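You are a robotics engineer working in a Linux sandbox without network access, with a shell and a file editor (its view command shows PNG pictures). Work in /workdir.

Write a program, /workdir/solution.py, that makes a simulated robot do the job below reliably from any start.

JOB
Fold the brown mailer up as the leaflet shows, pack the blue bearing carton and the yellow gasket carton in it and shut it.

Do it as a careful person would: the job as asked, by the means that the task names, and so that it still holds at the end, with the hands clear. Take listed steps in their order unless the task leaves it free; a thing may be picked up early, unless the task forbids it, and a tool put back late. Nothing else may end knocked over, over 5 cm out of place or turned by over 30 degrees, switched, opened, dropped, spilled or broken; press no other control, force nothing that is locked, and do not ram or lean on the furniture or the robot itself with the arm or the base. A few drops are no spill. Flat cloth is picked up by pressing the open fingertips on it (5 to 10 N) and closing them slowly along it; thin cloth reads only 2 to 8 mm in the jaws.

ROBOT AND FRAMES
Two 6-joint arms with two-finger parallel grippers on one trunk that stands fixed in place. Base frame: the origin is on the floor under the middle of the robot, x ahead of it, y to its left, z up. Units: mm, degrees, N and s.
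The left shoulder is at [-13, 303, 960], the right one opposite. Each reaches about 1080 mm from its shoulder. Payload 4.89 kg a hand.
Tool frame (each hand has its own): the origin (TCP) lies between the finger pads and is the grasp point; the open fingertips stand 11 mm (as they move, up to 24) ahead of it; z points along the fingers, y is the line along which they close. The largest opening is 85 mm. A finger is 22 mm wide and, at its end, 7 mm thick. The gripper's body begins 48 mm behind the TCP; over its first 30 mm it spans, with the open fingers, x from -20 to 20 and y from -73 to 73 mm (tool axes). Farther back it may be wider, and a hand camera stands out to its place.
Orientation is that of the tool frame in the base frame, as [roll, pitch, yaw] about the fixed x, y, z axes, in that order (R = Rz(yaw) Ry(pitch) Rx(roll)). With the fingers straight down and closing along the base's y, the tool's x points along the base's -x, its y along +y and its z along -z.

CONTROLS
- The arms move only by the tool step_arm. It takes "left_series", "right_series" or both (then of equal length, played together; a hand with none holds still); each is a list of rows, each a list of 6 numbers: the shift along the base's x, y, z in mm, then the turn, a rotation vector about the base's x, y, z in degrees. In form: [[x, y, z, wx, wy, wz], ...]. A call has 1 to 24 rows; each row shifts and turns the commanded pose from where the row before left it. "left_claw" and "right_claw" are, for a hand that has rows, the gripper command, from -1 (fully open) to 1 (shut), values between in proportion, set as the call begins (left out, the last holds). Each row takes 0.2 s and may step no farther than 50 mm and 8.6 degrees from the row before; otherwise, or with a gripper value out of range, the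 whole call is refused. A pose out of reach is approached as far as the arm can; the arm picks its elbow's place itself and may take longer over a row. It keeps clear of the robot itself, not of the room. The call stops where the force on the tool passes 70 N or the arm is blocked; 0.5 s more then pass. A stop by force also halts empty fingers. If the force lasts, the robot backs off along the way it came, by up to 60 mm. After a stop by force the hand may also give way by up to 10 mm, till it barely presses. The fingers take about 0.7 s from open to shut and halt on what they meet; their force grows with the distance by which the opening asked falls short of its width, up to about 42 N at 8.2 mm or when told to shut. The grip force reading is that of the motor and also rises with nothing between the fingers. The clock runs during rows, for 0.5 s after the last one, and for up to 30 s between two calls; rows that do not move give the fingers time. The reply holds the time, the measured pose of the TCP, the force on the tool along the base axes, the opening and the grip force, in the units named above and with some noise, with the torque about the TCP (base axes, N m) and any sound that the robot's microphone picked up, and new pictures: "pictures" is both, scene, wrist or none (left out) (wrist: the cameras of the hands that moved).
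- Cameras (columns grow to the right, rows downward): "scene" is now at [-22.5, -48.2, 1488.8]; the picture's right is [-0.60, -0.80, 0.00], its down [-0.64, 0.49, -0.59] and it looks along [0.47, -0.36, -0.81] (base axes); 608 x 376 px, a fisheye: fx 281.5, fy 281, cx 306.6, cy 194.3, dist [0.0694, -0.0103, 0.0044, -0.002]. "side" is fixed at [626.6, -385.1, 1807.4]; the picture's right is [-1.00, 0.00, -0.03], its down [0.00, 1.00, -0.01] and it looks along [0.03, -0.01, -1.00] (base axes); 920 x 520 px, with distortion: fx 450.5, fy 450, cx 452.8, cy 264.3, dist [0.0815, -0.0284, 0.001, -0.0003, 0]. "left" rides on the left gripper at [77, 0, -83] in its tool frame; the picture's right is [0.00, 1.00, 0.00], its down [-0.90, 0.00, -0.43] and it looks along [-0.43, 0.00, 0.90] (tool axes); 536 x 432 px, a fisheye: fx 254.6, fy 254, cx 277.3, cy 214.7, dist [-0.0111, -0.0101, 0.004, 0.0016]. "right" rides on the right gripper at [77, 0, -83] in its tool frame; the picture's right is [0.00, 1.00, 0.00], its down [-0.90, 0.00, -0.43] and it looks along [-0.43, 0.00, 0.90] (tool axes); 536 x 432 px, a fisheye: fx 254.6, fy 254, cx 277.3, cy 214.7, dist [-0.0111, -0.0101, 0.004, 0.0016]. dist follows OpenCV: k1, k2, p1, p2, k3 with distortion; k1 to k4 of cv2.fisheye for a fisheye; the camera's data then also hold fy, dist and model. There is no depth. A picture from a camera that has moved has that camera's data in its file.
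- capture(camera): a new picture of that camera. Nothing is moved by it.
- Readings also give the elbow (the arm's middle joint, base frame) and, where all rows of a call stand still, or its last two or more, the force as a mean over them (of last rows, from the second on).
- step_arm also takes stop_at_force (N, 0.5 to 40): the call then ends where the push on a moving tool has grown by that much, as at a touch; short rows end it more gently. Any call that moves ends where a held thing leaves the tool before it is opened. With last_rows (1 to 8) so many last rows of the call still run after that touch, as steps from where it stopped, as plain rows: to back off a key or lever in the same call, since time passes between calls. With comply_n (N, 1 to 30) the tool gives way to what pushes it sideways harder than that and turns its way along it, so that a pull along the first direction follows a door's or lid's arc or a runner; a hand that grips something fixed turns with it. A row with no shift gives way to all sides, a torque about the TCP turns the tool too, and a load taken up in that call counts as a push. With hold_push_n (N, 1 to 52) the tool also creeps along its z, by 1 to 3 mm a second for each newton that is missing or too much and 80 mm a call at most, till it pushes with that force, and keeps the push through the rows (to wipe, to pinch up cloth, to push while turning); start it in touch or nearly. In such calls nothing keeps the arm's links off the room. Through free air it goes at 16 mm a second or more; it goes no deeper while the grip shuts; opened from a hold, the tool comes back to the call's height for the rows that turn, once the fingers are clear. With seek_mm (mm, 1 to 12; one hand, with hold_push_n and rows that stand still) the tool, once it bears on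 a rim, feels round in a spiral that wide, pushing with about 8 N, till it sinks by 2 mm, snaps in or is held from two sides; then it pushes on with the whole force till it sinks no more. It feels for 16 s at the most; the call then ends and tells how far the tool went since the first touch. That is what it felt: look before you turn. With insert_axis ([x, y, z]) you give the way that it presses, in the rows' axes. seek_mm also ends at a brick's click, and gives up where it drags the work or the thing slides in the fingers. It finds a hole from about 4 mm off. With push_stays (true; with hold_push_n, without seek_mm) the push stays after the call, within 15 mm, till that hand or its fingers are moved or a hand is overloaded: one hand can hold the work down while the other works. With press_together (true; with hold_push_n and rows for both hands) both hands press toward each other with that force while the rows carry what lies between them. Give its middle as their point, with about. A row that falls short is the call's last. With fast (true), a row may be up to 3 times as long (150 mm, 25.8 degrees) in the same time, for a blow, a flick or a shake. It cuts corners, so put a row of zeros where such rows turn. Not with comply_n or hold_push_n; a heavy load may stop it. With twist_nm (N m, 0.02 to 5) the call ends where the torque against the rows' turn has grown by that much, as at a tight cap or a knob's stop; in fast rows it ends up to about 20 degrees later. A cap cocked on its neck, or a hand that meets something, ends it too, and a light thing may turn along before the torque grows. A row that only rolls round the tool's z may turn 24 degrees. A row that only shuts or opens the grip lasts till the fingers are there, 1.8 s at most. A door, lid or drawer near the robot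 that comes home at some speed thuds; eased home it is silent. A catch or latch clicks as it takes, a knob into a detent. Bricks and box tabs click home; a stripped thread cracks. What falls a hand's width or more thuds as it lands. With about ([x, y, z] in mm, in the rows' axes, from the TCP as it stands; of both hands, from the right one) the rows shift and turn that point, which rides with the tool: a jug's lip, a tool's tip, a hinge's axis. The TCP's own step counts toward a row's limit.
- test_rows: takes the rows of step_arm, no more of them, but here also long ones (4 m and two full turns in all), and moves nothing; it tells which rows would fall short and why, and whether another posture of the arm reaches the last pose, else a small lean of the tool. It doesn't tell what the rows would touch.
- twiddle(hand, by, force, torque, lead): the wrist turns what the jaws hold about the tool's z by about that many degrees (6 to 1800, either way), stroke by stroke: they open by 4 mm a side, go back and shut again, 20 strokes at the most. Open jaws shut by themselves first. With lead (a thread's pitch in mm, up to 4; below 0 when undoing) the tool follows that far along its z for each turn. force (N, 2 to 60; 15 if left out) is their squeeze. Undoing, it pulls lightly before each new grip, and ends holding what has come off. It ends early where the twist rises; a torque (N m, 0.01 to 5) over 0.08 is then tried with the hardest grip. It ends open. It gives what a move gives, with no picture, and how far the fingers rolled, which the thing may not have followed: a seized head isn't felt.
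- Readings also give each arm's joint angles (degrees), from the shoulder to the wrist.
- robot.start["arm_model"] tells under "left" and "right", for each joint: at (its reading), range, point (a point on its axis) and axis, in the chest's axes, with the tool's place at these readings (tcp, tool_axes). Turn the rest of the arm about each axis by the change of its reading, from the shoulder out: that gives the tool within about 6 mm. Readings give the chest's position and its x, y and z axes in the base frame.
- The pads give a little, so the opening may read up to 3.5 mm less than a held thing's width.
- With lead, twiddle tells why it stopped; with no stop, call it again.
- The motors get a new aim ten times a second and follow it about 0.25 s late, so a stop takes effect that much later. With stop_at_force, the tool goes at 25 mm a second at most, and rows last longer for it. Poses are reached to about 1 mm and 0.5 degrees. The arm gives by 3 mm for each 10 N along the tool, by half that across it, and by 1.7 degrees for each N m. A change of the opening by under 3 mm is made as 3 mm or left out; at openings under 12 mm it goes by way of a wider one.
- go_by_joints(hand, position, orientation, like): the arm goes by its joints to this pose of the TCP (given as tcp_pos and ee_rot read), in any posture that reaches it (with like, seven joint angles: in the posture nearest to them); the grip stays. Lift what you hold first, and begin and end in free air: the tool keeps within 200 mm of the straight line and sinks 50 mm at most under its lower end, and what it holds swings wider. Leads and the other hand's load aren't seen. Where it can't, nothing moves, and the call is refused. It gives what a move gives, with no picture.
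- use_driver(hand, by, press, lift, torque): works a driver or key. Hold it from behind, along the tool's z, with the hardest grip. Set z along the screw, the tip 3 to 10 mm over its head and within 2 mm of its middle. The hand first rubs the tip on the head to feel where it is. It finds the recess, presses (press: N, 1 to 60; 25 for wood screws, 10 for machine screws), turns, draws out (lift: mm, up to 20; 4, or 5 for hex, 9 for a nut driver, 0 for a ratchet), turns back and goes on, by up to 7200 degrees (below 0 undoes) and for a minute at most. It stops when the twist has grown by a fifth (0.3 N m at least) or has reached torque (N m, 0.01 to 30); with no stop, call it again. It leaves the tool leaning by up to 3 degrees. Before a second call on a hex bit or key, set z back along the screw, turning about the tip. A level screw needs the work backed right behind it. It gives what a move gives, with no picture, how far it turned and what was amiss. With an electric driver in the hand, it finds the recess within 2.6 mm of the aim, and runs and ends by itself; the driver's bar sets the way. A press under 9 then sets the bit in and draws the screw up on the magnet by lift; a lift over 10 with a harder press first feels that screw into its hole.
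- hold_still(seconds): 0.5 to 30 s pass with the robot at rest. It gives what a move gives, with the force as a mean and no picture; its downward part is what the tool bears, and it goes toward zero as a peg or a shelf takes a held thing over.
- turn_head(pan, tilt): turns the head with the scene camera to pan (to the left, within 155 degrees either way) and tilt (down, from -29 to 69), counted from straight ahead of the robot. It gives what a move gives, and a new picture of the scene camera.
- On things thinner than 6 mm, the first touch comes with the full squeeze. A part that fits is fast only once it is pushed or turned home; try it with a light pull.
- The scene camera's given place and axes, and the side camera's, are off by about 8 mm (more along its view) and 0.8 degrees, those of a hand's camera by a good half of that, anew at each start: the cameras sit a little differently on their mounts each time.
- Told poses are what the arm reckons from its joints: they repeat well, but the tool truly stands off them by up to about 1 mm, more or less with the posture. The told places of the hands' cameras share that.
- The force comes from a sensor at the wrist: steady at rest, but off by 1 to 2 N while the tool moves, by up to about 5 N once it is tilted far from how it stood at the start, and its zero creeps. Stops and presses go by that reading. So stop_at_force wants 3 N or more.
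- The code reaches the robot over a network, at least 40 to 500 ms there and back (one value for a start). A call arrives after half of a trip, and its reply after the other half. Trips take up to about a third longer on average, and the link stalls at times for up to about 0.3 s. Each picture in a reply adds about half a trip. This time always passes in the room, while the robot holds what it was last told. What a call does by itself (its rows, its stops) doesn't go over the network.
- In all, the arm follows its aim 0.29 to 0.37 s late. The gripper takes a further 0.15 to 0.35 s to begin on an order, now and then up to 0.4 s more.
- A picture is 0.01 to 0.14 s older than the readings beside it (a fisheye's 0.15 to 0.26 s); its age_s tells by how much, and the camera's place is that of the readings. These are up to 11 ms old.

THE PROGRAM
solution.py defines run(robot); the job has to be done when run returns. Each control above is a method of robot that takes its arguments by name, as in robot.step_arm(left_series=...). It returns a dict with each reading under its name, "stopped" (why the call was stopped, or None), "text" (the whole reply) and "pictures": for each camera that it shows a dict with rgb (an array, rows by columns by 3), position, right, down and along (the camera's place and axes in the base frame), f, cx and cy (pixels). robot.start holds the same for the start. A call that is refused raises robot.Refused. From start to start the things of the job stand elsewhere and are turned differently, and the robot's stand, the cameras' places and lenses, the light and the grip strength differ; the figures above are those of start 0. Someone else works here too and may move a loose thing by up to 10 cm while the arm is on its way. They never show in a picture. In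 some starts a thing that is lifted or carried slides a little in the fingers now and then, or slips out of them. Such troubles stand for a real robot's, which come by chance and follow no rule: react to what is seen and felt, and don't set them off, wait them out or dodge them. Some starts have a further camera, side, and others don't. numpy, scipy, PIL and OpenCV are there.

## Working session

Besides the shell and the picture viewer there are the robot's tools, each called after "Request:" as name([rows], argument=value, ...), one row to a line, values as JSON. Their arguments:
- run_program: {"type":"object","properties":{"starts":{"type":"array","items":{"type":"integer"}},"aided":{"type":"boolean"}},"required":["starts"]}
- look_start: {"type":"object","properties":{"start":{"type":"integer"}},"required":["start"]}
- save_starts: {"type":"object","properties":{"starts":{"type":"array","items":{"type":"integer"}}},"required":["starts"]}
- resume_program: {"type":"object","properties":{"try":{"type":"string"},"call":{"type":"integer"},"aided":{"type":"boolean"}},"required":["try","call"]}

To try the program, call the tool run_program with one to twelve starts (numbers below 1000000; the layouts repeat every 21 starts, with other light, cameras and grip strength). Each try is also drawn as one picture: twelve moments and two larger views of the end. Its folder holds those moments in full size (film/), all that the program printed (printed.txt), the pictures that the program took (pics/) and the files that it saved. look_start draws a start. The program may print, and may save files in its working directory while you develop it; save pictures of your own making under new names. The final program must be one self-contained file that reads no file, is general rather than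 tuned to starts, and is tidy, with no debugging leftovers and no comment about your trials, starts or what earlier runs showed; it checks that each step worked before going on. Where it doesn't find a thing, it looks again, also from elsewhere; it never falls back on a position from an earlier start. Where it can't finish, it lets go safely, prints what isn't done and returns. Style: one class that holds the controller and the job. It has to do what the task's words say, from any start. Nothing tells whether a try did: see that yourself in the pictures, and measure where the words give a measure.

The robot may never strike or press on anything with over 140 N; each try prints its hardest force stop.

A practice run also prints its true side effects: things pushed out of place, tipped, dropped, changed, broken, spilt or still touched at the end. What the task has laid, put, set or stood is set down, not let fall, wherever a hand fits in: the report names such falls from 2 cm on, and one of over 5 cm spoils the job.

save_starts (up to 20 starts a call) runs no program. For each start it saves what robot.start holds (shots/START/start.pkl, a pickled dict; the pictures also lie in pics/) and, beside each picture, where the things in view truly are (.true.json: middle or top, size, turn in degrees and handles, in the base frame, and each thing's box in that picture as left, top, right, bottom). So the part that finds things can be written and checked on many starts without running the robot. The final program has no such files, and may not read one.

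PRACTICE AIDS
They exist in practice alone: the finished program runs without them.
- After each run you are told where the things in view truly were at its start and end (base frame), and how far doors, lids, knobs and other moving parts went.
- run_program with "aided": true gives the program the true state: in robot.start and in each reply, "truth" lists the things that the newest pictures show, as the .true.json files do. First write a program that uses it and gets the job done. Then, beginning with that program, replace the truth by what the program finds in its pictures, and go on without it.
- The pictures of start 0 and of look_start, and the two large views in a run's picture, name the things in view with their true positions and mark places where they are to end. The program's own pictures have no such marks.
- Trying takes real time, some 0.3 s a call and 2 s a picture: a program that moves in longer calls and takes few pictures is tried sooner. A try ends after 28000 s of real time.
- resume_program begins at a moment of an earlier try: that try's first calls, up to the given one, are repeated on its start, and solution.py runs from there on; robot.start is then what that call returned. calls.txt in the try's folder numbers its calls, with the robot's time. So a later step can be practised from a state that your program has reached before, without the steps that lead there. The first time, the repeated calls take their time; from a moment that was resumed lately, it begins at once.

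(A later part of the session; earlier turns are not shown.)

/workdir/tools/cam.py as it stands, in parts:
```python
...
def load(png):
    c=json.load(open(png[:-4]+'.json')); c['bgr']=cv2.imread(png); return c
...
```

```bash
cd /workdir; cat src/a_head.py src/b_motion.py
```

```text
"""Fold a roll-end mailer from its flat blank, pack two cartons in it and shut it."""
import re

import cv2
import numpy as np
from scipy.spatial.transform import Rotation

# The mailer, in mm. Its frame: origin under the middle of the base, x to its right wall, y to the lid.
SKIN = 1.4          # half the board's thickness; the creases lie in mid-board
HALF_X, HALF_Y = 93.2, 56.5
WALL = 62.8         # height of the front and back walls
SIDE, RIM = 63.1, 6.7   # height of an outer side wall, width of the top of the double wall
EAR_X, WING_X = 89.8, 81.9
LID_Y, TUCK_Y = 119.3, 229.1   # the creases of the lid and its tuck flap on the flat blank

X, Y, Z = np.eye(3)


def mirrored(points):
    return points + [(-x, y) for x, y in points[::-1]]


# The blank's panels as they lie flat: the panel that each hangs on, a point of that crease, the way
# from the crease into the panel, and its outline.
PANELS = {
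    "base": (None, (0, 0), (0, 1), mirrored([(HALF_X, -HALF_Y), (HALF_X, HALF_Y)])),
    "front": ("base", (0, -HALF_Y), (0, -1), mirrored([(90, -HALF_Y), (90, -120), (10.5, -120), (7.5, -112.5), (1, -109.5)])[::-1]),
    "back": ("base", (0, HALF_Y), (0, 1), mirrored([(90, HALF_Y), (90, 119.3)])),
    "lid": ("back", (0, 119.3), (0, 1), mirrored([(82, 119.3), (82, 229.1)])),
    "tuck": ("lid", (0, 229.1), (0, 1), mirrored([(77, 229.1), (77, 265), (75.5, 272.5), (71, 279.5), (64.5, 284), (57, 285.5)])),
}
for s, hand in ((-1, "left"), (1, "right")):
    ear = [(EAR_X, 59.5), (140, 59.5), (142, 62), (142, 101), (117, 115.5), (EAR_X, 117.3)]
    for name, (parent, x, outline) in {
        "outer": ("base", HALF_X, [(HALF_X, -57.5), (156.3, -57.5), (156.3, 57.5), (HALF_X, 57.5)]),
        "top": (hand + " outer", 156.3, [(156.3, -53.5), (163, -53.5), (163, 53.5), (156.3, 53.5)]),
        "inner": (hand + " top", 163, [(163, -53.5), (223, -50.5), (223, -39), (225.7, -37), (225.7, -21), (223, -19),
                                       (223, 19), (225.7, 21), (225.7, 37), (223, 39), (223, 50.5), (163, 53.5)]),
        "back ear": ("back", EAR_X, ear),
        "front ear": ("front", EAR_X, [(x, -y) for x, y in ear[::-1]]),
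        "wing": ("lid", WING_X, [(WING_X, 121), (90, 123), (104, 130), (116.5, 140.5), (135.5, 168), (135.5, 202), (WING_X, 223)]),
    }.items():
        PANELS[f"{hand} {name}"] = (parent, (s * x, 0), (s, 0), [(s * x, y) for x, y in outline][::s])
LEFT, RIGHT = "left", "right"
SIDES = {-1: LEFT, 1: RIGHT}


def cos(angle):
    return np.cos(np.radians(angle))


def sin(angle):
    return np.sin(np.radians(angle))


def wrap(angle, period=360):
    return (angle + period / 2) % period - period / 2


def unit(vector):
    return np.asarray(vector, float) / np.linalg.norm(vector)


def turned(axis, angle):
    return Rotation.from_rotvec(unit(axis) * np.radians(angle)).as_matrix()


def tool(along, camera):
    """Tool axes with the fingers pointing `along` and the hand camera on the side `camera`."""
    z = unit(along)
    x = unit(np.asarray(camera, float) - np.dot(camera, z) * z)
    return np.column_stack([x, np.cross(z, x), z])


def downward(bearing):
    """Fingers straight down, the hand camera toward that bearing."""
    return tool(-Z, (cos(bearing), sin(bearing), 0))


def reach(opening):
    """How far the fingertips stand ahead of the TCP."""
    return np.interp(opening, [0, 10, 30, 42, 52, 65, 75, 85], [23.5, 23.7, 22.8, 21.6, 19.8, 17, 14.1, 10.7])


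def folded(angles):
    """For each panel, the turn and shift that take it from the flat blank to its place at these crease angles."""
    places = {None: (np.eye(3), np.zeros(3))}
    for name, (parent, crease, inward, _) in PANELS.items():
        turn, pivot = turned((inward[1], -inward[0], 0), angles.get(name, 0)), np.array([*crease, SKIN])
        axes, shift = places[parent]
        places[name] = axes @ turn, shift + axes @ (pivot - turn @ pivot)
    return places


class Unfinished(Exception):
    """A step could not be done."""


class MailerPacker:
    """The right hand holds and turns the mailer at the table's edge, the left hand folds it."""

    def __init__(self, robot):
        self.robot = robot
        self.reading = robot.start
        self.aim = {hand: self.measured(hand) for hand in (LEFT, RIGHT)}
        self.top = None         # height of the table
        self.edge = None        # x of its front edge
        self.origin = None      # the mailer's frame
        self.yaw = None
        self.fold = {}          # its creases' angles
        self.clicks = 0

    # ------------------------------------------------------------------ motion

    def measured(self, hand):
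        axes = Rotation.from_euler("xyz", self.reading[hand + "_ee_rot"], degrees=True).as_matrix()
        return np.array(self.reading[hand + "_tcp_pos"], float), axes

    def rows(self, hand, way, mm, deg, rest):
        """Rows that lead the hand through the poses of `way`, with the pose after each row."""
        place, axes = self.aim[hand]
        rows, poses = [], []
        for goal, goal_axes in way:
            shift = goal - place
            turn = Rotation.from_matrix(goal_axes @ axes.T).as_rotvec(degrees=True)
            count = int(max(1, np.ceil(np.linalg.norm(shift) / mm), np.ceil(np.linalg.norm(turn) / deg)))
            for k in np.arange(1, count + 1) / count:
                rows.append([float(v) for v in np.r_[shift, turn] / count])
                poses.append((place + k * shift, Rotation.from_rotvec(k * turn, degrees=True).as_matrix() @ axes))
            place, axes = goal, goal_axes
        return rows + [[0.0] * 6] * rest, poses + poses[-1:] * rest

    def commanded(self, hand):
        """The pose that the arm is being held to: where it stands, less what it has given to the load."""
        place, axes = self.measured(hand)
        load = np.asarray(self.reading[hand + "_force"]) @ axes
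        return place - axes @ (load * [0.15, 0.15, 0.3]) * (np.linalg.norm(load) > 6), axes

    def move(self, hand, way, opening=None, mm=45, deg=8, rest=0, laden=False, **options):
        """Lead a hand through poses of its TCP. Tells why it was stopped, or None."""
        rows, poses = self.rows(hand, way or [self.aim[hand]], mm, deg, rest)
        if opening is not None:
            options[hand + "_claw"] = float(np.clip(1 - opening / 42.5, -1, 1))
        while rows:
            self.reading = self.robot.step_arm(**{hand + "_series": rows[:24]}, **options)
            self.clicks += str(self.reading.get("heard")).count("click")
            stopped = self.reading["stopped"]
            if stopped:
                self.aim = {either: self.commanded(either) for either in self.aim}
                if laden or "left the tool" not in stopped:
                    return stopped
                # Board that slides off a finger halts the arm as if a load had been lost.
                done = min(int(re.search(r"row (\d+)", stopped).group(1)), len(poses) - 1)
                rows, poses = self.rows(hand, poses[done:], mm, deg, 0)
                continue
            short = [text for key, text in self.reading.items() if "out of reach" in key]
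            if short:
                self.aim[hand] = self.measured(hand)
                raise Unfinished(f"the {hand} hand fell short: {short[0]}")
            self.aim[hand] = poses[:24][-1]
            rows, poses = rows[24:], poses[24:]
        if way and opening is None:
            self.check_aim(hand)
        return None

    def check_aim(self, hand):
        """Presses and stops shift the commanded pose; an unloaded hand shows where it is."""
        place, axes = self.measured(hand)
        unloaded = np.linalg.norm(self.reading[hand + "_force"]) < 6 and np.linalg.norm(self.reading[hand + "_wrist_torque"]) < 0.5
        if unloaded and np.linalg.norm(place - self.aim[hand][0]) > 2:
            self.aim[hand] = place, axes

    def back_off(self, hand, distance, **options):
        self.move(hand, [self.backed(self.aim[hand], distance)], **options)

    def grip(self, hand, opening):
        """Set the jaws and tell the opening that they reached."""
        self.move(hand, [], opening, rest=4)
        return self.reading[hand + "_opening"]

    def shifted(self, pose, shift):
        """That pose, moved along the mailer's axes."""
        return pose[0] + turned(Z, self.yaw) @ np.asarray(shift, float), pose[1]

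    @staticmethod
    def backed(pose, distance):
        """That pose, drawn back along the fingers."""
        return pose[0] - distance * pose[1][:, 2], pose[1]

    def swing(self, hand, place, bearing):
        """Poses to fingers-down at `place`; the camera never passes the bearing where the wrist's roll ends."""
        start, axes = self.aim[hand]
        upright = Rotation.align_vectors([-Z], [axes[:, 2]])[0].as_matrix() @ axes
        now = self.unwound(hand, start, np.degrees(np.arctan2(upright[1, 0], upright[0, 0])))
        goal = self.unwound(hand, place, bearing)
        lean = Rotation.from_matrix(upright.T @ axes).as_rotvec()
        return [(start + k * (np.asarray(place, float) - start),
                 downward(now + k * (goal - now)) @ Rotation.from_rotvec((1 - k) * lean).as_matrix())
                for k in (1 / 3, 2 / 3, 1)]

    def unwound(self, hand, place, bearing):
        """That bearing, counted within half a turn of the direction from `place` to the arm's own base."""
        to_base = np.array([60, 420 if hand == LEFT else -420]) - place[:2]
        middle = np.degrees(np.arctan2(to_base[1], to_base[0])) % 360
        return middle + wrap(bearing - middle)

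    def park(self, hand):
        """Lift a hand and take it to its own side, out of the other's way."""
        place, axes = self.aim[hand]
        rest = np.array([self.edge - 40, 330 if hand == LEFT else -480, self.top + 300])
        self.move(hand, [(np.array([*place[:2], max(place[2], self.top + 260)]), axes)])
        self.move(hand, self.swing(hand, rest, 180))

    # ------------------------------------------------- poses in the mailer's frame

    def tips(self, point, axes, opening=0, panel="base"):
        """The TCP's pose that puts the middle between the fingertips at that point, which folds with the panel."""
        turn, shift = folded(self.fold)[panel]
        frame = turned(Z, self.yaw)
        axes = frame @ turn @ axes
        return self.origin + frame @ (turn @ np.asarray(point, float) + shift) - reach(opening) * axes[:, 2], axes

    def touching(self, point, normal, axes):
        """The pose in which the shut fingertips' nearest corner lies on a panel at that mid-board point."""
        normal = np.asarray(normal, float)
        corner = np.clip(normal @ axes[:, :2] / 0.15, -1, 1) * [11, 7]
        return self.tips(np.asarray(point, float) + SKIN * normal + axes[:, :2] @ corner, axes)

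    def on_lid_flap(self, crease, flat, angle, radius, axes, opening):
        """The pose in which the finger on the lid's inner side bears on the outside of a wing or the tuck flap."""
        normal = sin(angle) * flat - cos(angle) * Z
        point = np.asarray(crease, float) + radius * (cos(angle) * flat + sin(angle) * Z) + SKIN * (normal + Z)
        corner = np.clip(normal @ axes[:, :2] / 0.15, -1, 1) * [11, 3.75]
        finger = np.sign(axes[2, 1]) * (opening / 2 + 3.75)
        return self.tips(point + axes[:, :2] @ corner - finger * axes[:, 1], axes, opening, "lid")
```

```bash
cd /workdir; cat src/d_job.py
```

```text
    # ------------------------------------------------------- sliding the flat blank

    def drag(self, side, steps):
        """Press on an outer side wall with the open fingertips and take the blank through poses (origin, yaw)."""
        def pressing():
            return self.tips((side * 126, 0, 2 * SKIN), tool(-Z, facing * X), 85)

        def strain(facing):
            ends = [self.unwound(RIGHT, self.origin, self.yaw + 90 - 90 * facing) + t for t in (0, steps[-1][1] - self.yaw)]
            return max(abs(bearing - 200) for bearing in ends)

        facing = min((1, -1), key=strain)
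        first = pressing()
        self.move(RIGHT, self.swing(RIGHT, first[0] + 60 * Z, self.yaw + 90 - 90 * facing), 85)
        self.move(RIGHT, [self.backed(first, 6)])
        self.move(RIGHT, [], rest=5, hold_push_n=self.DRAG)
        sunk = self.aim[RIGHT][0] - first[0]
        way = []
        for self.origin, self.yaw in steps:
            place, axes = pressing()
            way.append((place + sunk, axes))
        self.move(RIGHT, way, mm=self.DMM, deg=self.DMM / 3, rest=1, hold_push_n=self.DRAG)
        self.aim[RIGHT] = self.commanded(RIGHT)
        self.back_off(RIGHT, 76)

    # ------------------------------------------------------------------ folding

    def carry_mailer(self, place, turn):
        """Slide and turn the mailer by the right hand's pinch."""
        start, axes = self.aim[RIGHT]
        goal = np.array([*place, self.top])
        count = int(max(abs(turn) / 8, np.linalg.norm(goal - self.origin) / 20)) + 2
        way = []
        for k in np.arange(1, count + 1) / count:
            spin = turned(Z, k * turn)
            middle = self.origin + k * (goal - self.origin)
            way.append((middle + spin @ (start - self.origin) + 1.5 * (k < 1) * Z, spin @ axes))
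        self.move(RIGHT, way, deg=8.3)
        self.origin, self.yaw = goal, self.yaw + turn

    def front_pinch(self, angle):
        """The pose that pinches the front wall while it stands at that angle, leaning to the mailer's left."""
        up = np.array([0, -cos(angle), sin(angle)])
        side, x, lean = self.pinch
        return self.tips((side * x, -HALF_Y, SKIN) + 38 * up, tool(-side * sin(lean) * X - cos(lean) * up, side * X), 3)

    def bend_front(self, start, end):
        count = int(abs(end - start) // 8) + 2
        self.move(RIGHT, [self.front_pinch(a) for a in np.linspace(start, end, count)[1:]])

    def take_front(self, angle, height=170):
        pinch = self.front_pinch(angle)
        clear = self.backed(pinch, 48)
        self.move(RIGHT, self.swing(RIGHT, clear[0] + height * Z, self.yaw + 90 - 90 * self.pinch[0]), 44)
        self.move(RIGHT, [(clear[0] + height / 2 * Z, clear[1]), clear])
        self.move(RIGHT, [pinch], mm=20)
        return self.grip(RIGHT, 0)

    def raise_front(self):
        self.take_front(14)
        self.bend_front(14, 100)
        self.bend_front(100, 90)
        self.carry_mailer((self.edge + 78, self.work_y), (54 - self.yaw) % 360)
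        self.bend_front(90, 48)
        self.fold["front"] = 46
        self.grip(RIGHT, 30)
        self.move(RIGHT, [self.backed(self.aim[RIGHT], 48)], mm=20)

    def press_down(self, hand, pose, opening, force):
        """Set the fingertips on the board at `pose` and leave them pressing."""
        self.move(hand, [self.backed(pose, 90), self.backed(pose, 5)], opening)
        self.move(hand, [], rest=7, hold_push_n=force, push_stays=True)
        self.aim[hand] = self.commanded(hand)

    def back_sweep(self, angle, radius, pitch):
        """The pose in which the left fingertips bear on the outside of the back wall."""
        point = (-35, HALF_Y + radius * cos(angle), SKIN + radius * sin(angle))
        return self.touching(point, (0, sin(angle), -cos(angle)), tool((0, -cos(pitch), -sin(pitch)), Y - Z))

    def raise_back(self):
        press = self.tips((0, -27, 2 * SKIN + 3), tool((0, sin(16), -cos(16)), -Y), 85)
        self.move(RIGHT, [self.shifted(self.aim[RIGHT], (0, 30, 45))])
        self.move(RIGHT, self.swing(RIGHT, press[0] + 120 * Z, self.yaw - 90), 85)
        self.press_down(RIGHT, press, 85, 25)
        under = self.shifted(self.back_sweep(0, 55, 22), (0, 0, -140))
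        beside = self.shifted(under, (-168, -12, 0))
        self.move(LEFT, self.swing(LEFT, self.shifted(under, (40, 70, 400))[0], self.yaw + 90), 0)
        self.move(LEFT, [self.shifted(under, (-30, 20, 270)), (beside[0] + 230 * Z, beside[1]), beside, under])
        rising = [(0, 55, 22), (15, 55, 22), (30, 55, 24), (45, 55, 28), (60, 55, 35), (75, 55, 42), (90, 55, 48), (105, 55, 52)]
        self.move(LEFT, [self.back_sweep(*step) for step in rising], mm=20)
        self.note("back 105")
        self.move(LEFT, [self.back_sweep(*step) for step in rising[:1:-1]], mm=20)
        self.back_off(RIGHT, 118)
        self.note("back set")
        self.take_front(46, 90)
        self.bend_front(46, self.LOW)
        self.note("front low")
        self.move(LEFT, [self.back_sweep(*step) for step in rising[3:]], mm=20, rest=1)
        self.note("back 105")
        self.move(LEFT, [self.back_sweep(*step) for step in [(116, 55, 56), (130, 55, 60), (145, 55, 66)]], mm=20, rest=1)
        self.note("back 145")
        for angle in (155, 162, 168, 174):
            self.move(LEFT, [self.back_sweep(angle, 55 - (angle - 155) * 0.3, 74)], mm=6, rest=1)
            self.note("back %d" % angle)
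        self.move(LEFT, [self.back_sweep(a, 50, min(a / 2 - 5, 70)) for a in range(160, 69, -10)], mm=10)
        self.move(LEFT, [self.shifted(self.back_sweep(60, 50, 28), (20, 70, 20))])
        self.park(LEFT)
        self.bend_front(self.LOW, 91)
        self.fold.update({"front": 90, "back": 87, "lid": -6, "left back ear": -35, "right back ear": -35})

    def ear_sweep(self, side, end, angle, gap=0):
        """The pose in which the left fingertips bear on the outside of an ear; end is -1 for the front."""
        outward = np.interp(angle, [90, 170], [48, 15])
        endward = np.interp(angle, [-40, 0, 60, 90, 130, 170], [20, 10, 0, -5, -16, -20] if end > 0 else [20, 10, 0, 0, 0, -18])
        radius = np.interp(angle, [40, 90, 130, 165], [40, 30, 30, 40])
        axes = tool((-side * np.tan(np.radians(outward)), -end * np.tan(np.radians(endward)), -1), -Y)
        along = np.array([side * cos(angle), -end * sin(angle), 0])
        normal = np.array([side * sin(angle), end * cos(angle), 0])
        return self.touching((side * EAR_X, end * HALF_Y, 18) + radius * along + gap * normal, normal, axes)

    def fold_ear(self, side, end, start):
        behind = self.shifted(self.ear_sweep(side, end, start), (0, 16 * end, 0))
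        self.move(LEFT, [self.shifted(behind, (side * 65, -25 * end, 70)), self.shifted(behind, (side * 30, 8 * end, 30)), behind], 0)
        self.move(LEFT, [self.ear_sweep(side, end, a) for a in [*np.arange(start, 168, 12), 174 + 2 * end]], mm=12, rest=1)
        self.note("ear pressed")
        self.move(LEFT, [self.ear_sweep(side, end, a) for a in (160, 145, 130, 115, 100, 88, 75)], mm=12)
        self.move(LEFT, [self.shifted(self.aim[LEFT], (side * 50, 0, 70))])

    def straddle(self, side, corner, pitch, opening):
        """The pose with the jaws across a side wall and the inner pad's end at `corner` (outward, up)."""
        outward, up = np.asarray(corner) + opening / 2 * np.array([sin(pitch), -cos(pitch)])
        return self.tips((side * outward, 0, up), tool((-side * cos(pitch), 0, -sin(pitch)), -Y), opening)

    def side_sweep(self, side, angle, radius, pitch):
        """The pose in which the upper finger bears on the inner wall, which has turned by `angle` in all."""
        crease = np.array([HALF_X - RIM * (angle > 180), SKIN + SIDE * (angle >= 90)])
        point = crease + radius * np.array([cos(angle), sin(angle)]) + SKIN * np.array([sin(angle), -cos(angle)])
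        by_its_back = np.clip((100 + pitch - angle) / 20, 0, 1)
        return self.straddle(side, point + 7 * by_its_back * np.array([sin(pitch), -cos(pitch)]), pitch, 55)

    def roll_side(self, side):
        under = self.side_sweep(side, -9, 117, 28)
        self.move(LEFT, [self.shifted(under, (side * 30, 0, 130)), self.shifted(under, (side * 30, 0, 0)), under], 55)
        for steps in ([(5, 117, 28), (20, 117, 28), (32, 115, 28), (45, 112, 28)],
                      [(58, 108, 30), (70, 105, 32), (80, 105, 33), (90, 42, 35)],
                      [(105, 42, 40), (120, 42, 45)], [(135, 42, 52), (150, 42, 58)],
                      [(165, 44, 64), (180, 46, 70)], [(190, 42, 76), (200, 44, 82), (212, 50, 90)]):
            self.move(LEFT, [self.side_sweep(side, *step) for step in steps], mm=12, rest=1)
            self.note("roll %d" % steps[-1][0], LEFT)
        for opening, height, pitch in ((43, 32, 90), (31, 20, 92), (23, 12, 95)):
            lean = 37 * sin(pitch - 90)
            self.move(LEFT, [self.straddle(side, (HALF_X + 2 - opening + lean, height), pitch, opening)], opening, mm=4)
            self.note("squeeze %d" % opening, LEFT)

    def seat_tabs(self, side):
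        """Squeeze the double wall shut, lean the hand over it and press its top down with the palm."""
        def leaning(lean, y, height):
            return self.tips((side * EAR_X, y, height), tool((0, sin(lean), -cos(lean)), -Y), 10)

        self.move(LEFT, [self.straddle(side, (HALF_X - 9, 12), 95, 14)], 14, mm=2, rest=2)
        self.move(LEFT, [self.straddle(side, (HALF_X - 7, 12), 93, 11)], 0, mm=2, rest=4)
        self.note("squeezed", LEFT)
        self.grip(LEFT, 14)
        self.move(LEFT, [leaning(0, 0, 16), leaning(20, 14, 24), leaning(42, 28, 30)], mm=8, deg=5)
        self.grip(LEFT, 10)
        self.note("leaned", LEFT)
        self.move(LEFT, [leaning(42, 28, 10)], mm=2, rest=3)
        self.note("pressed", LEFT)
        self.grip(LEFT, 14)
        self.move(LEFT, [leaning(42, 28, 30), leaning(20, 14, 24), leaning(0, 0, 16)], mm=12)

    def lock_side(self, side):
        self.clicks = 0
        for _ in range(3):
            self.seat_tabs(side)
            if self.clicks:
                break
        self.grip(LEFT, 45)
        self.back_off(LEFT, 85)
        if not self.clicks:
            raise Unfinished("the tabs of a side wall did not click home")
        self.fold.update({f"{SIDES[side]} {name}": 90 for name in ("outer", "top", "inner", "back ear", "front ear")})

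    def fold_side(self, side):
        ready = self.tips((side * 210, 0, 240), tool(-Z, -Y))
        self.move(LEFT, self.swing(LEFT, ready[0], self.yaw - 90), 0)
        self.fold_ear(side, 1, -38)
        self.fold_ear(side, -1, 0)
        self.note("ears", LEFT)
        self.roll_side(side)
        self.lock_side(side)

    def let_go(self, hand, opening=30, distance=55):
        self.grip(hand, opening)
        self.back_off(hand, distance)

    # ------------------------------------------------------------------ packing

    def pick(self, hand, place, bearing, width, lean=0):
        """Take a carton by two sides and lift it. The hand leans toward its camera, which lies at that bearing."""
        toward = np.array([cos(bearing), sin(bearing), 0])
        axes = tool(-cos(lean) * Z - sin(lean) * toward, toward)
        low = np.array([*place, self.top + 3.5 + 11 * sin(lean)]) - reach(width) * axes[:, 2]
        self.move(hand, self.swing(hand, low + 130 * Z, bearing), 85)
        self.move(hand, [(low + 40 * Z, axes), (low, axes)], mm=25)
        self.grip(hand, width + 8)
        held = self.grip(hand, width - 2.5)
        before = self.reading[hand + "_force"][2]
        self.move(hand, [(low + 30 * Z, axes)], mm=15, rest=3, laden=True)
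        print("held", held, self.reading[hand + "_gripper_force"], "weight", before - self.reading[hand + "_force"][2])

    def stow(self, hand, x, width):
        """Set the held carton down on the mailer's floor."""
        low = self.tips((x, 3, 2 * SKIN + 3.5), tool(-Z, -Y), width)
        self.move(hand, [(self.aim[hand][0] + 70 * Z, self.aim[hand][1])], laden=True)
        self.move(hand, self.swing(hand, self.shifted(low, (-210 if hand == LEFT else 210, -20, 95))[0], self.yaw - 90), mm=30, laden=True)
        self.move(hand, [self.shifted(low, (0, -12, 95))], mm=30, laden=True)
        self.move(hand, [self.backed(low, 70), self.backed(low, 6)], mm=20, laden=True)
        self.move(hand, [self.backed(low, -2)], mm=2, laden=True, stop_at_force=3)
        self.note("down", hand)
        self.grip(hand, width + 6)
        self.move(hand, [self.backed(low, 75), self.shifted(low, (0, -12, 100))], mm=25)

    def nudge(self, hand, side, start, end):
        """Push a carton along the mailer's floor toward that side, its near face from x = start to end."""
        def behind(x, height):
            return self.tips((x - side * 7.5, 3, height), tool(-Z, -Y))

        self.move(hand, [behind(start - side * 7, 85)], 0, rest=2)
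        self.move(hand, [behind(start - side * 7, 8)], mm=25)
        self.move(hand, [behind(end, 8)], mm=6, rest=1)
        self.move(hand, [behind(end - side * 5, 12), behind(end - side * 5, 100)])

    # ------------------------------------------------------------------ shutting

    def wing_sweep(self, side, angle, opening=55):
        axes = tool((-side * cos(33), -sin(33), 0), self.WCAM * Y)
        radius = np.interp(angle, [0, 90, 125], [43, 42, 40])
        return self.on_lid_flap((side * WING_X, LID_Y + 62, 0), side * X, angle, radius, axes, opening)

    def wing_squeeze(self, side, opening, gap):
        axes = tool((-side * cos(33), -sin(33), 0), self.WCAM * Y)
        return self.tips((side * 50, LID_Y + 62, opening / 2 - gap), axes, opening, "lid")

    def flatten_wing(self, hand, side):
        """Roll a wing over and squeeze it onto the lid, so that it will spring back to a right angle only."""
        behind = self.wing_sweep(side, -20)
        clear = self.backed(behind, 40)
        self.move(hand, self.swing(hand, self.shifted(clear, (side * 45, -75, 20))[0], self.yaw + 90 + 90 * side * self.WCAM), 55)
        self.move(hand, [self.shifted(clear, (side * 20, -10, 0)), clear, behind])
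        for angles in ((0, 15, 30, 45), (60, 75, 90), (105, 115, 125)):
            self.move(hand, [self.wing_sweep(side, a) for a in angles], mm=10, rest=1)
            self.note("wing %d" % angles[-1], "side")
        for opening, gap in ((36, 4), (20, 1), (self.WSQ, 0)):
            self.move(hand, [self.wing_squeeze(side, opening, gap)], opening, mm=4, rest=1)
            self.note("wing squeeze %d" % opening, "side")
        self.fold[SIDES[side] + " wing"] = 175

    def tilt_lid(self, end):
        way = []
        for self.fold["lid"] in np.linspace(self.fold["lid"], end, 5)[1:]:
            way.append(self.wing_squeeze(-1, self.WSQ, 0))
        self.move(LEFT, way, rest=1)

    def free_wing(self, hand, side):
        self.move(hand, [self.wing_squeeze(side, 72, 7)], 72, mm=8, rest=2)
        self.back_off(hand, 70)
        self.fold[SIDES[side] + " wing"] = 92

    def tuck_sweep(self, angle, radius=33, opening=50):
        lean = np.interp(angle, [0, 45, 112], [8, 10, self.TB]) if opening == 0 else self.TB
        axes = tool((0, -cos(lean), sin(lean)), self.TCAM * X)
        return self.on_lid_flap((self.TX, TUCK_Y, 0), Y, angle, radius, axes, opening)

    def roll_tuck(self):
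        """Fold the tuck flap over, ending with the jaws across the corner that it makes with the lid."""
        behind = self.tuck_sweep(-30, 50, 0)
        self.move(RIGHT, [self.shifted(self.aim[RIGHT], (10, 0, 90))])
        self.move(RIGHT, self.swing(RIGHT, behind[0] + 35 * Z, self.yaw + 90 - 90 * self.TCAM), 0)
        self.move(RIGHT, [behind])
        for steps in (((-15, 45), (0, 45), (15, 45), (30, 45), (45, 44)), ((60, 42), (75, 40), (90, 40), (100, 40))):
            self.move(RIGHT, [self.tuck_sweep(*step, 0) for step in steps], mm=10, rest=1)
            self.note("tuck %d" % steps[-1][0], "left")
        self.move(RIGHT, [self.tuck_sweep(a, 42, 0) for a in (80, 60, 40)], mm=12)
        self.move(RIGHT, [self.tuck_sweep(35, 44)], 50, mm=8, rest=2)
        self.note("tuck set", "left")
        for steps in (((50, 42), (65, 40), (80, 38)), ((92, 36), (102, 34), (112, 33))):
            self.move(RIGHT, [self.tuck_sweep(*step) for step in steps], mm=10, rest=1)
            self.note("tuck %d" % steps[-1][0], "left")
        self.move(RIGHT, [self.tuck_sweep(112, 33, 32.5 / cos(self.TB))], 32.5 / cos(self.TB), mm=2, rest=2)
        self.fold["tuck"] = 112

    def lower_lid(self, end):
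        way = []
        for self.fold["lid"] in np.linspace(self.fold["lid"], end, int((end - self.fold["lid"]) / 4) + 2)[1:]:
            way.append(self.tuck_sweep(112, 33, 32.5 / cos(self.TB)))
        self.move(RIGHT, way, rest=1)

    def press_lid(self):
        above = self.tips((0, -40, 130), tool(-Z, self.TCAM * X))
        self.move(RIGHT, [self.backed(self.aim[RIGHT], 45), above], mm=25)
        self.grip(RIGHT, 0)
        self.note("free", "side")
        self.move(RIGHT, [self.tips((0, -40, 75), tool(-Z, self.TCAM * X))], mm=6)
        self.note("75", "side")
        self.move(RIGHT, [self.tips((0, -40, 62), tool(-Z, self.TCAM * X))], mm=2, rest=2)
        self.note("62", "side")
        self.back_off(RIGHT, 70)
        self.fold.update({"lid": 90, "tuck": 90})
```

```bash
cd /workdir; cat src/dev.py tmp/e_full.py tools/mk.sh tools/cam.py
```

```text
np.set_printoptions(precision=1, suppress=True, linewidth=200)
class Dev(MailerPacker):
    """aided: places from the truth, and logs"""
    verbose = True; fmt = '%s=%.0f'; only = ''; skip = ()
    def __init__(s, robot, edge=635):
        super().__init__(robot); s.top = 740.; s.edge = edge; s.work_y = -120; s.pinch = (-1, 48, 21); s.LOW = 34; s.WCAM = 1; s.WSQ = 4; s.TB = 26; s.TCAM = 1; s.TX = 10; s.T = {}; s.take(robot.start)
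        if getattr(robot, 'dry', 0) is True: robot.x = s; s.verbose = False
    def carry_mailer(s, place, turn):
        if getattr(s.robot, 'dry', 0) is True: s.robot.held = s.aim[RIGHT]
        super().carry_mailer(place, turn)
        if getattr(s.robot, 'dry', 0) is True: s.robot.held = None
    def take(s, o):
        t = o.get('truth') or []
        if isinstance(t, dict): t = t.get('things', t)
        for k in t: s.T[k['name']] = k
        s.fresh = {k['name'] for k in t}
    def check_aim(s, hand):
        p, R = s.commanded(hand); q, Q = s.aim[hand]
        a = np.degrees(Rotation.from_matrix(R @ Q.T).magnitude()); d = np.linalg.norm(p - q)
        if (d > 3.5 or a > 3) and not s.pushing: print('  OFF', hand[0], p - q, round(a, 1), s.reading['clock'], np.array(s.reading[hand + '_force']))
        super().check_aim(hand)
    def move(s, hand, way, opening=None, **kw):
        s.pushing = 'hold_push_n' in kw
        r = super().move(hand, way, opening, **kw)
        if r and 'as much as was asked' not in r: print('  STOP', hand, r[:70])
        for k, v in s.reading.items():
            if not k.startswith(('left_', 'right_', 'clock', 'chest', 'head', 'stopped', 'truth', 'text', 'pictures', 'hardest press', 'stops so far')) and 'joints allow' not in k and s.verbose: print('  KEY', k[:60], str(v)[:100])
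        return r
    def note(s, tag, cam='scene', force=False):
        if not (s.verbose or force): return
        s.take(s.robot.capture(camera=cam)); m = s.T.get('brown mailer', {}); Q = turned(Z, s.yaw or 0)
        F = lambda h: ' '.join('%.0f' % v for v in Q.T @ np.array(s.reading[h + '_force']))
        ang = ' '.join(s.fmt % (''.join(w[0] for w in k.split()[2:]), t['now']) for k, t in sorted(s.T.items()) if abs(t.get('now', 0)) > 1.5 and k in s.fresh and s.only in k and not any(w in k for w in s.skip))
        print(tag, 't%.0f' % s.reading['clock'], *(['%.0f' % v for v in m['centre']] + ['y%.0f' % m['yaw'], 'T%d' % m['tilt']] if 'brown mailer' in s.fresh else ['-']), ang, '|L', F(LEFT), '%.1f' % s.reading['left_opening'], '|R', F(RIGHT), '%.1f' % s.reading['right_opening'])
    def locate(s, tag='loc', cam='side'):
        if getattr(s.robot, 'dry', 0) is not True:
            s.note(tag, cam, True); m = s.T['brown mailer']
            s.origin = np.array([*m['centre'][:2], s.top]); s.yaw = m['yaw'] if s.yaw is None else s.yaw + wrap(m['yaw'] - s.yaw)
        else: s.robot.report(tag)
    def angle(s, name, default):
        return s.T.get('brown mailer ' + name, {}).get('now', default)
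def run(robot):
    import os
    E=lambda k,d:float(os.environ.get(k,d))
    dry=getattr(robot,'dry',0) is True; x=Dev(robot, robot.edge if dry else 635)
    x.work_y=E('WY',-120); YW=E('YW',140); DX=E('DX',100); x.WCAM=E('WCAM',1); x.TCAM=E('TCAM',1)
    if dry: x.origin=np.array([x.edge+75,-120,740.]); x.yaw=-90
    x.locate('s'); x.park(LEFT); x.DRAG=20; x.DMM=12
    x.drag(-1,[(np.array([x.edge+68,-125,740.]),-90)]); x.locate('drag')
    x.raise_front(); x.locate('front')
    x.raise_back(); x.locate('back')
    x.carry_mailer((x.edge+DX,x.work_y),YW-x.yaw); x.locate('turned')
    x.fold_side(1); x.locate('right side')
    x.park(LEFT); x.carry_mailer((x.edge+DX,x.work_y),E('Y2',-45)-x.yaw); x.locate('turned')
    x.let_go(RIGHT,30,48); x.pinch=(1,36,28); x.take_front(90,40); x.locate('repinch')
    x.fold_side(-1); x.locate('left side')
    x.park(LEFT); x.carry_mailer((x.edge+E('LX',70),E('LY',-90)),E('Y3',-90)-x.yaw); x.locate('turned')
    x.pick(LEFT,(x.edge+165,235),180,52); x.let_go(RIGHT,30,48); x.park(RIGHT); x.stow(LEFT,-17,52); x.nudge(LEFT,-1,9,-18); x.park(LEFT); x.locate('blue')
    x.pick(RIGHT,(760,-614),160,50); x.stow(RIGHT,17,50); x.locate('yellow')
    x.take_front(90,40); x.flatten_wing(LEFT,-1); x.tilt_lid(8); x.locate('left wing')
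    x.let_go(RIGHT,30,48); x.flatten_wing(RIGHT,1); x.free_wing(RIGHT,1); x.locate('right wing')
    x.roll_tuck(); x.locate('tuck'); x.free_wing(LEFT,-1); x.locate('freed'); x.park(LEFT); x.lower_lid(68); x.locate('lowered'); x.press_lid(); x.locate('end')
#!/bin/sh
cd /workdir; cat src/a_head.py src/b_motion.py src/c_vision.py src/d_job.py src/dev.py tmp/e.py > solution.py
import numpy as np, cv2, json, pickle, glob
def project(c,P):
    P=np.asarray(P,float); d=P-np.asarray(c['position'])
    x,y,z=d@np.asarray(c['right']),d@np.asarray(c['down']),d@np.asarray(c['along'])
    k=c.get('dist',[0]*5)
    if c.get('model')=='fisheye':
        r=np.hypot(x,y)+1e-9; t=np.arctan2(r,z); t2=t*t
        s=t*(1+t2*(k[0]+t2*(k[1]+t2*(k[2]+t2*k[3]))))/r; u,v=x*s,y*s
    else:
        a,b=x/z,y/z; r2=a*a+b*b; g=1+r2*(k[0]+r2*(k[1]+r2*k[4]))
        u=a*g+2*k[2]*a*b+k[3]*(r2+2*a*a); v=b*g+k[2]*(r2+2*b*b)+2*k[3]*a*b
    return np.stack([c['cx']+c['f']*u,c['cy']+c.get('fy',c['f'])*v],-1)
def load(png):
    c=json.load(open(png[:-4]+'.json')); c['bgr']=cv2.imread(png); return c
def rectify(c,o,ex,ey,xr,yr,res):
    xs=np.arange(xr[0],xr[1],res); ys=np.arange(yr[1],yr[0],-res)
    P=np.asarray(o,float)+xs[None,:,None]*np.asarray(ex)+ys[:,None,None]*np.asarray(ey)
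    uv=project(c,P).astype(np.float32)
    return cv2.remap(c['bgr'],uv[...,0],uv[...,1],cv2.INTER_CUBIC)
```

```bash
cd /workdir; cat tools/dry.py; cat tools/kin.py; cat tools/gp.py | head -60; cat tools/m.py; ls shots/0 shots/0/pics; cat shots/0/pics/*right.true.json | head -c 1800
```

```text
"""dry run of solution.py on kinematics only: python3 tools/dry.py edge"""
import sys; sys.path.insert(0,'/workdir/tools'); sys.path.insert(0,'/workdir')
from chk import *
import pickle,os
class Dry:
    dry=True; x=None; held=None
    def cloud(s):
        import solution as S
        x=s.x
        if x is None or x.origin is None: return np.zeros((1,3))
        F=S.folded(x.fold); P=[]
        for n,(_,_,_,o) in S.PANELS.items():
            o=np.c_[o,np.full(len(o),1.4)]; o=np.vstack([o+(np.roll(o,1,0)-o)*k for k in(0,.2,.4,.6,.8)]); P.append(o@F[n][0].T+F[n][1])
        P=np.vstack(P)@S.turned(S.Z,x.yaw).T+x.origin
        if s.held: p,R=s.cmd['right']; P=(P-s.held[0])@s.held[1]@R.T+p
        return P
    def __init__(s,edge):
        s.edge=edge; s.q={}; s.cmd={}; s.w={'left':85,'right':85}; s.t=0
        for h,y in(('left',330),('right',-480)):
            s.cmd[h]=(np.array([edge-40,y,1040.]),frame((0,0,-1),x=(-1,0,0))); s.q[h]=A[h].ik(*s.cmd[h],A[h].at,200)[0]
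        s.reset(); s.start=s.read(); s.start['arm_model']=pickle.load(open('/workdir/shots/0/start.pkl','rb'))['arm_model']
    def reset(s): s.m={}; s.bad={}; s.box={}; s.hit={}
    def read(s):
        o={'heard':'click','stopped':None,'clock':round(s.t,1),'text':'','pictures':{},'chest position':[0,0,960],'chest axes':np.eye(3).tolist()}
        for h in s.q:
            p,R=s.cmd[h]; o[h+'_tcp_pos']=list(p); o[h+'_ee_rot']=list(Rot.from_matrix(R).as_euler('xyz',degrees=True)); o[h+'_force']=[0,0,0]; o[h+'_wrist_torque']=[0,0,0]; o[h+'_gripper_force']=0; o[h+'_opening']=max(s.w[h],1.); q=s.q[h]; o[h+'_joint angles']=[q[0],q[1],0,*q[2:]]
        return o
    def step_arm(s,**k):
        for h in s.q:
            if h+'_claw' in k: s.w[h]=42.5*(1-k[h+'_claw'])
            for r in k.get(h+'_series',[]):
                assert np.linalg.norm(r[:3])<=50 and np.linalg.norm(r[3:])<=8.6
                p,R=s.cmd[h]; s.cmd[h]=(p+r[:3],Rot.from_rotvec(r[3:],degrees=True).as_matrix()@R); s.t+=.2
                q,e=A[h].ik(*s.cmd[h],s.q[h]); jump=np.abs(q-s.q[h]).max(); s.q[h]=q; L=links(h,q); M=links(*[(g,s.q[g]) for g in s.q if g!=h][0])
                clr=(np.hypot(np.maximum(s.edge-L[:,0],0),np.maximum(L[:,2]-740,0))-L[:,3]).min()
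                gap=(np.linalg.norm(L[:,None,:3]-M[None,:,:3],axis=2)-L[:,None,3]-M[None,:,3]).min()
                P=A[h].fk(q)[2]; near=(np.hypot(np.maximum(L[:60,0]-160,0),np.maximum(L[:60,2]-835,0))-L[:60,3]).min()
                K=L[np.r_[0:30,60:80]]; box=(np.linalg.norm(K[:,None,:3]-s.cloud()[None],axis=2)-K[:,3:]).min(); s.box[h]=min(s.box.get(h,999),box)
                v=np.r_[-e,-jump,clr,gap,near,min(q[4]%180,180-q[4]%180),np.minimum(q-A[h].rng[:,0],A[h].rng[:,1]-q)]
                s.m[h]=np.minimum(s.m.get(h,v),v)
                if os.environ.get('V') and (gap<25 or near<12 or v[6:].min()<6 or clr<15):
                    D=np.linalg.norm(L[:,None,:3]-M[None,:,:3],axis=2)-L[:,None,3]-M[None,:,3]; i,j=np.unravel_index(D.argmin(),D.shape)
                    f=sys._getframe(); nm=[]
                    while f: nm.append('%s:%d'%(f.f_code.co_name,f.f_lineno)); f=f.f_back
                    nm=[n for n in nm if not n.startswith(('move','step_arm'))][0]
                    s.bad.setdefault((nm,h),[]).append((gap,near,v[6:].min(),clr,i//10,j//10))
                if os.environ.get('G') and s.x.origin is not None and not s.held and np.linalg.norm(r[:3])+3*np.linalg.norm(r[3:])>12.1 and s.t>float(os.environ['G']):
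                    import gp, solution as S
                    Q=S.turned(S.Z,s.x.yaw); f=sys._getframe(); nm=[]
                    while f: nm.append('%s:%d'%(f.f_code.co_name,f.f_lineno)); f=f.f_back
                    nm=[n for n in nm if not n.startswith(('move','step_arm','back_off'))][0]
                    for k_ in(.5,0):
                        pp=s.cmd[h][0]-k_*np.array(r[:3])
                        if np.linalg.norm(pp-s.x.origin)<420:
                            for n,v in gp.clear((Q.T@(pp-s.x.origin),Q.T@s.cmd[h][1]),max(s.w[h],0),s.x.fold,7).items():
                                d=s.hit.setdefault((nm,h[0]),{}); d[n]=min(d.get(n,v),v)
        s.t+=.7
        return s.read()
    def capture(s,camera): return {'pictures':{}}
    def report(s,tag):
        for h,v in s.m.items(): print('%-14s t%4.0f %s err %4.1f jump %3.0f table %4.0f gap %4.0f body %4.0f sing %3.0f margins'%(tag,s.t,h[0],-v[0],-v[1],*v[2:6]),np.round(v[6:]).astype(int),'box %.0f'%s.box[h])
        for k,b in s.bad.items(): print('      ',k,np.round(np.min(b,0)[:4]),min(b)[4:])
        for k,d in s.hit.items(): print('   HIT',*k,' '.join('%s:%d(%s)'%(n.replace('left','L').replace('right','R'),v[0],v[1][:3]) for n,v in d.items()),'##',__import__('linecache').getline('/workdir/solution.py',int(k[0].split(':')[1])).strip()[10:75])
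        s.reset()
if __name__=='__main__':
    import solution
    for e in sys.argv[1:]:
        print('== edge',e); solution.run(Dry(int(e)))
import numpy as np, pickle
from scipy.spatial.transform import Rotation as Rot
class Arm:
    def __init__(s,m,chest=(0,0,960)):
        k=[0,1,3,4,5,6]
        s.at=np.array(m['at'])[k]; s.rng=np.array(m['range'])[k]; s.pt=np.array(m['point'])[k]+chest
        s.ax=np.array(m['axis'])[k]; s.ax/=np.linalg.norm(s.ax,axis=1)[:,None]
        s.tcp=np.array(m['tcp'])+chest; s.R=np.array(m['tool_axes']).T
    def fk(s,q):
        R=np.eye(3); t=np.zeros(3); P=[];A=[]
        for i in range(6):
            p=R@s.pt[i]+t; a=R@s.ax[i]; P.append(p); A.append(a)
            th=np.radians(q[i]-s.at[i]); K=np.array([[0,-a[2],a[1]],[a[2],0,-a[0]],[-a[1],a[0],0]])
            W=np.eye(3)+np.sin(th)*K+(1-np.cos(th))*K@K
            R=W@R; t=W@(t-p)+p
        return R@s.tcp+t,R@s.R,np.array(P),np.array(A)
    def ik(s,p,R,q,n=40):
        q=np.array(q,float)
        for _ in range(n):
            t,Q,P,A=s.fk(q)
            e=np.r_[p-t,300*Rot.from_matrix(R@Q.T).as_rotvec()]
            if np.linalg.norm(e)<.05: break
            J=np.vstack([np.cross(A,t-P).T,300*A.T])
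            d=np.degrees(np.linalg.solve(J.T@J+25*np.eye(6),J.T@e)); q+=d*min(1,15/np.abs(d).max())
        return q,np.linalg.norm(e)
def arms(start=0):
    d=pickle.load(open(f'/workdir/shots/{start}/start.pkl','rb'))
    return {h:Arm(d['arm_model'][h]) for h in('left','right')}
"""gripper point cloud and distance to the mailer's panels"""
import sys; sys.path.insert(0,'/workdir')
import numpy as np, cv2, solution as S
def box(x,y,z,st=3.5):
    g=np.meshgrid(*[np.linspace(a,b,int(abs(b-a)/st)+2) for a,b in(x,y,z)],indexing='ij'); m=np.zeros(g[0].shape,bool)
    m[[0,-1]]=m[:,[0,-1]]=m[:,:,[0,-1]]=True
    return np.stack(g,-1)[m]
def link(a,b,hx,r):
    a,b=np.array(a),np.array(b); u=(b-a)/np.linalg.norm(b-a); n=np.array([u[1],-u[0]]); P=box((-hx,hx),(-r,r),(-.7*r,np.linalg.norm(b-a)+.7*r))
    return np.c_[P[:,0],a+P[:,1:2]*n+P[:,2:]*u]
def cyl(r,z0,z1):
    t=np.linspace(0,6.28,40); return np.vstack([np.c_[q*np.cos(t),q*np.sin(t),np.full(40,z)] for z in np.arange(z0,z1+1,(z1-z0)/int((z1-z0)/7)) for q in ([r] if z<z1-1 else [r,.7*r])])
_c={}
def grip(w):
    w=round(w)
    if w in _c: return _c[w]
    jy=w/2+7.5; ang=np.arcsin((jy-13.2)/57.5); jz=60.9+57.5*np.cos(ang); th=np.radians(40.06)-ang
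    fo=(jy+18,jz-6.5); dv=(30.6+31.5*np.cos(th)+3.76*np.sin(th),54.9+31.5*np.sin(th)-3.76*np.cos(th)); tip=jz+44.5
    parts={'pad':box((-11,11),(w/2,w/2+7.5),(tip-37.5,tip),2.5),'follower':np.vstack([link(fo,(jy,jz),11,6),link((jy+2,jz),(jy-1,jz+22),9,4)]),'coupler':np.vstack([link(fo,dv,13,6),link(dv,(30.6,54.9),7,7)]),'spring':link((13.2,60.9),(jy,jz),19.5,5.5)}
    parts={k:np.vstack([P,P*[1,-1,1]]) for k,P in parts.items()}
    parts['body']=np.vstack([box((-20,20),(-38,38),(50,74),5),cyl(47,-20,56)]); parts['wrist']=cyl(50,-150,-20)
    parts['cam']=np.vstack([box((58,100),(-22,22),(18,62),6),box((30,70),(-15,15),(-10,20),6)])
    _c[w]={k:P-[0,0,139] for k,P in parts.items()}; return _c[w]
def segd(Q,poly):
    A=np.array(poly,float); B=np.roll(A,-1,0); D=B-A; V=Q[:,None]-A; t=np.clip((V*D).sum(2)/(D*D).sum(1),0,1)
    d=np.linalg.norm(V-t[...,None]*D,axis=2).min(1)
    with np.errstate(all='ignore'): c=((A[:,1]>Q[:,1:])!=(B[:,1]>Q[:,1:]))&(Q[:,:1]<A[:,0]+V[...,1]*D[:,0]/D[:,1])
    return np.where(c.sum(1)%2,-d,d)
def clear(pose,w,fold,lim=8,skip=()):
    """pose in the mailer's frame. {panel:(gap,part)}; negative = how deep"""
    p,R=pose; out={}; F=S.folded(fold); G={k:p+P@R.T for k,P in grip(w).items()}
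    for name,(_,_,_,poly) in S.PANELS.items():
        if name in skip: continue
        A,t=F[name]; best=(99,'')
        for k,P in G.items():
            Q=(P-t)@A; h=Q[:,2]-1.4; m=np.abs(h)<30
            if not m.any(): continue
            Q=Q[m]; h=h[m]; d=segd(Q[:,:2],poly); g=np.hypot(np.maximum(d,0),np.maximum(np.abs(h)-1.4,0)).min()
            if g<1.5:
                i=d<0
                if i.any(): g=min(g,-min(h[i].max()+1.4,1.4-h[i].min(),-d[np.abs(h)<3].min() if (np.abs(h)<3).any() else 99))
            if g<best[0]: best=(g,k)
        if best[0]<lim: out[name]=(round(best[0]),best[1])
    z=min((P[:,2].min(),k) for k,P in G.items())
    if z[0]<lim-3: out['floor']=(round(z[0]),z[1])
    return out
def gap(p1,w1,p2,w2):
    from scipy.spatial import cKDTree
    A,B=[np.vstack([p[0]+P@p[1].T for P in grip(w).values()]) for p,w in((p1,w1),(p2,w2))]
    return cKDTree(A).query(B)[0].min()
class R0:
    start={h+k:v for h in('left','right') for k,v in(('_ee_rot',[0,0,0]),('_tcp_pos',[0,0,0]))}
def packer():
    x=S.MailerPacker(R0()); x.origin=np.zeros(3); x.yaw=0; x.top=0; return x
import sys,cv2,glob,numpy as np
# m.py out scale file[:x0,y0,x1,y1] ...
out=sys.argv[1]; H=int(sys.argv[2]); ims=[]
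for a in sys.argv[3:]:
    f,_,r=a.partition(':'); im=cv2.imread(sorted(glob.glob(f))[-1])
    if r: x0,y0,x1,y1=map(int,r.split(',')); im=im[y0:y1,x0:x1]
    ims.append(cv2.resize(im,(int(im.shape[1]*H/im.shape[0]),H),interpolation=cv2.INTER_CUBIC))
rows=[[]]
for im in ims:
    if rows[-1] and sum(i.shape[1] for i in rows[-1])+im.shape[1]>1500: rows.append([])
    rows[-1].append(im)
rows=[np.hstack(r) for r in rows]; W=max(r.shape[1] for r in rows)
cv2.imwrite(out,np.vstack([np.pad(r,((0,0),(0,W-r.shape[1]),(0,0))) for r in rows]))
shots/0:
pics
start.pkl

shots/0/pics:
000_left.json
000_left.png
000_left.true.json
000_right.json
000_right.png
000_right.true.json
000_scene.json
000_scene.png
000_scene.true.json
000_side.json
000_side.png
000_side.true.json
{"time_s": 0.0, "things": [{"name": "brown mailer", "centre": [771.0, -325.0, 741.0], "size": [186.0, 113.0, 3.0], "yaw": -114.0, "tilt": 0, "foot_top_z": [740.0, 743.0], "box": [321, 269, 410, 317]}, {"name": "blue bearing carton", "centre": [706.0, -68.0, 749.0], "size": [52.0, 52.0, 18.0], "yaw": -15.0, "tilt": 0, "foot_top_z": [740.0, 758.0], "box": [448, 257, 474, 284]}, {"name": "brown mailer inside", "top": [774.0, -327.0, 743.0], "size": [142.0, 86.0], "yaw": -114.0}, {"name": "yellow gasket carton", "centre": [729.0, -735.0, 750.0], "size": [75.0, 50.0, 20.0], "yaw": -49.0, "tilt": 0, "foot_top_z": [740.0, 760.0], "box": [179, 272, 205, 309]}, {"name": "brown mailer left front ear", "centre": [738.0, -185.0, 741.0], "handles": [[749.0, -169.0, 741.0]], "moves": "turns", "axis": [0.92, -0.4, 0.0], "pivot": [726.0, -207.0, 741.0], "now": -0.0, "shut_open": [90.0, 0.0], "box": [409, 271, 433, 295]}, {"name": "brown mailer right front ear", "centre": [645.0, -396.0, 741.0], "handles": [[641.0, -415.0, 741.0]], "moves":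 "turns", "axis": [-0.92, 0.4, 0.0], "pivot": [653.0, -372.0, 741.0], "now": -0.0, "shut_open": [90.0, 0.0], "box": [329, 245, 365, 271]}, {"name": "brown mailer right inner wall", "centre": [692.0, -503.0, 741.0], "handles": [[683.0, -524.0, 741.0]], "moves": "turns", "axis": [-0.92, 0.4, 0.0], "pivot": [705.0, -475.0, 741.0], "now": 0.0, "shut_open": [90.0, 0.0], "box": [268, 254, 318, 299]}, {"name": "brown mailer right wall top", "centre": [706.0, -472.0, 741.0], "moves": "turns", "axis": [-0.92, 0.4, 0.0], "pivot": [708.0, -468.0, 741.0], "now": 0.0, "shut_open": [90.0, 0.0], "box": [294, 263, 320, 300]}, {"name": "brown mailer front wall", "centre": [690.0, -290.0, 741.0], "moves": "turns", "axis": [0.4, 0.92, 0.0], "pivot": [719.0, -303.0, 741.
```

```bash
cd /workdir; ls shots/0/* ; ls runs | tr '\n' ' '; python3 - <<'E'
import pickle
s=pickle.load(open('shots/0/start.pkl','rb'))
print([k for k in s])
print({k:(v if k!='rgb' else v.shape) for k,v in s['pictures']['right'].items()})
E
```

```text
shots/0/start.pkl

shots/0/pics:
000_left.json
000_left.png
000_left.true.json
000_right.json
000_right.png
000_right.true.json
000_scene.json
000_scene.png
000_scene.true.json
000_side.json
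000_side.png
000_side.true.json
003_start0 004_start4 005_start9 006_start9 007_start9 008_start9 009_start9 010_start4 011_start4 012_start4 013_start4 014_start17 015_start4 016_start4 017_start4 018_start4 019_start4 020_start4 021_start4 022_start4 023_start4 024_start4 025_start4 026_start4 027_start4 028_start4 029_start4 030_start4 031_start4 032_start4 033_start4 034_start4 035_start4 036_start4 037_start4 038_start4 039_start4 040_start4 041_start4 042_start4 043_start4 044_start4 045_start4 046_start4 ['stopped', 'text', 'clock', 'left_tcp_pos', 'left_ee_rot', 'left_force', 'left_wrist_torque', 'left_opening', 'left_gripper_force', 'left_joint angles', 'left_elbow', 'right_tcp_pos', 'right_ee_rot', 'right_force', 'right_wrist_torque', 'right_opening', 'right_gripper_force', 'right_joint angles', 'right_elbow', 'chest position', 'chest axes', 'head pan, tilt', 'pictures', 'arm_model']
{'position': array([ 363.7, -541.3, 1139.8]), 'right': array([1.5e-03, 1.0e+00, 2.0e-04]), 'down': array([ 0.9026, -0.0015,  0.4306]), 'along': array([ 4.306e-01, -5.000e-04, -9.026e-01]), 'f': 254.6, 'cx': 277.3, 'cy': 214.7, 'fy': 254.0, 'dist': array([-0.0111, -0.0101,  0.004 ,  0.0016]), 'model': 'fisheye', 'age_s': 0.19, 'rgb': (432, 536, 3)}
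```

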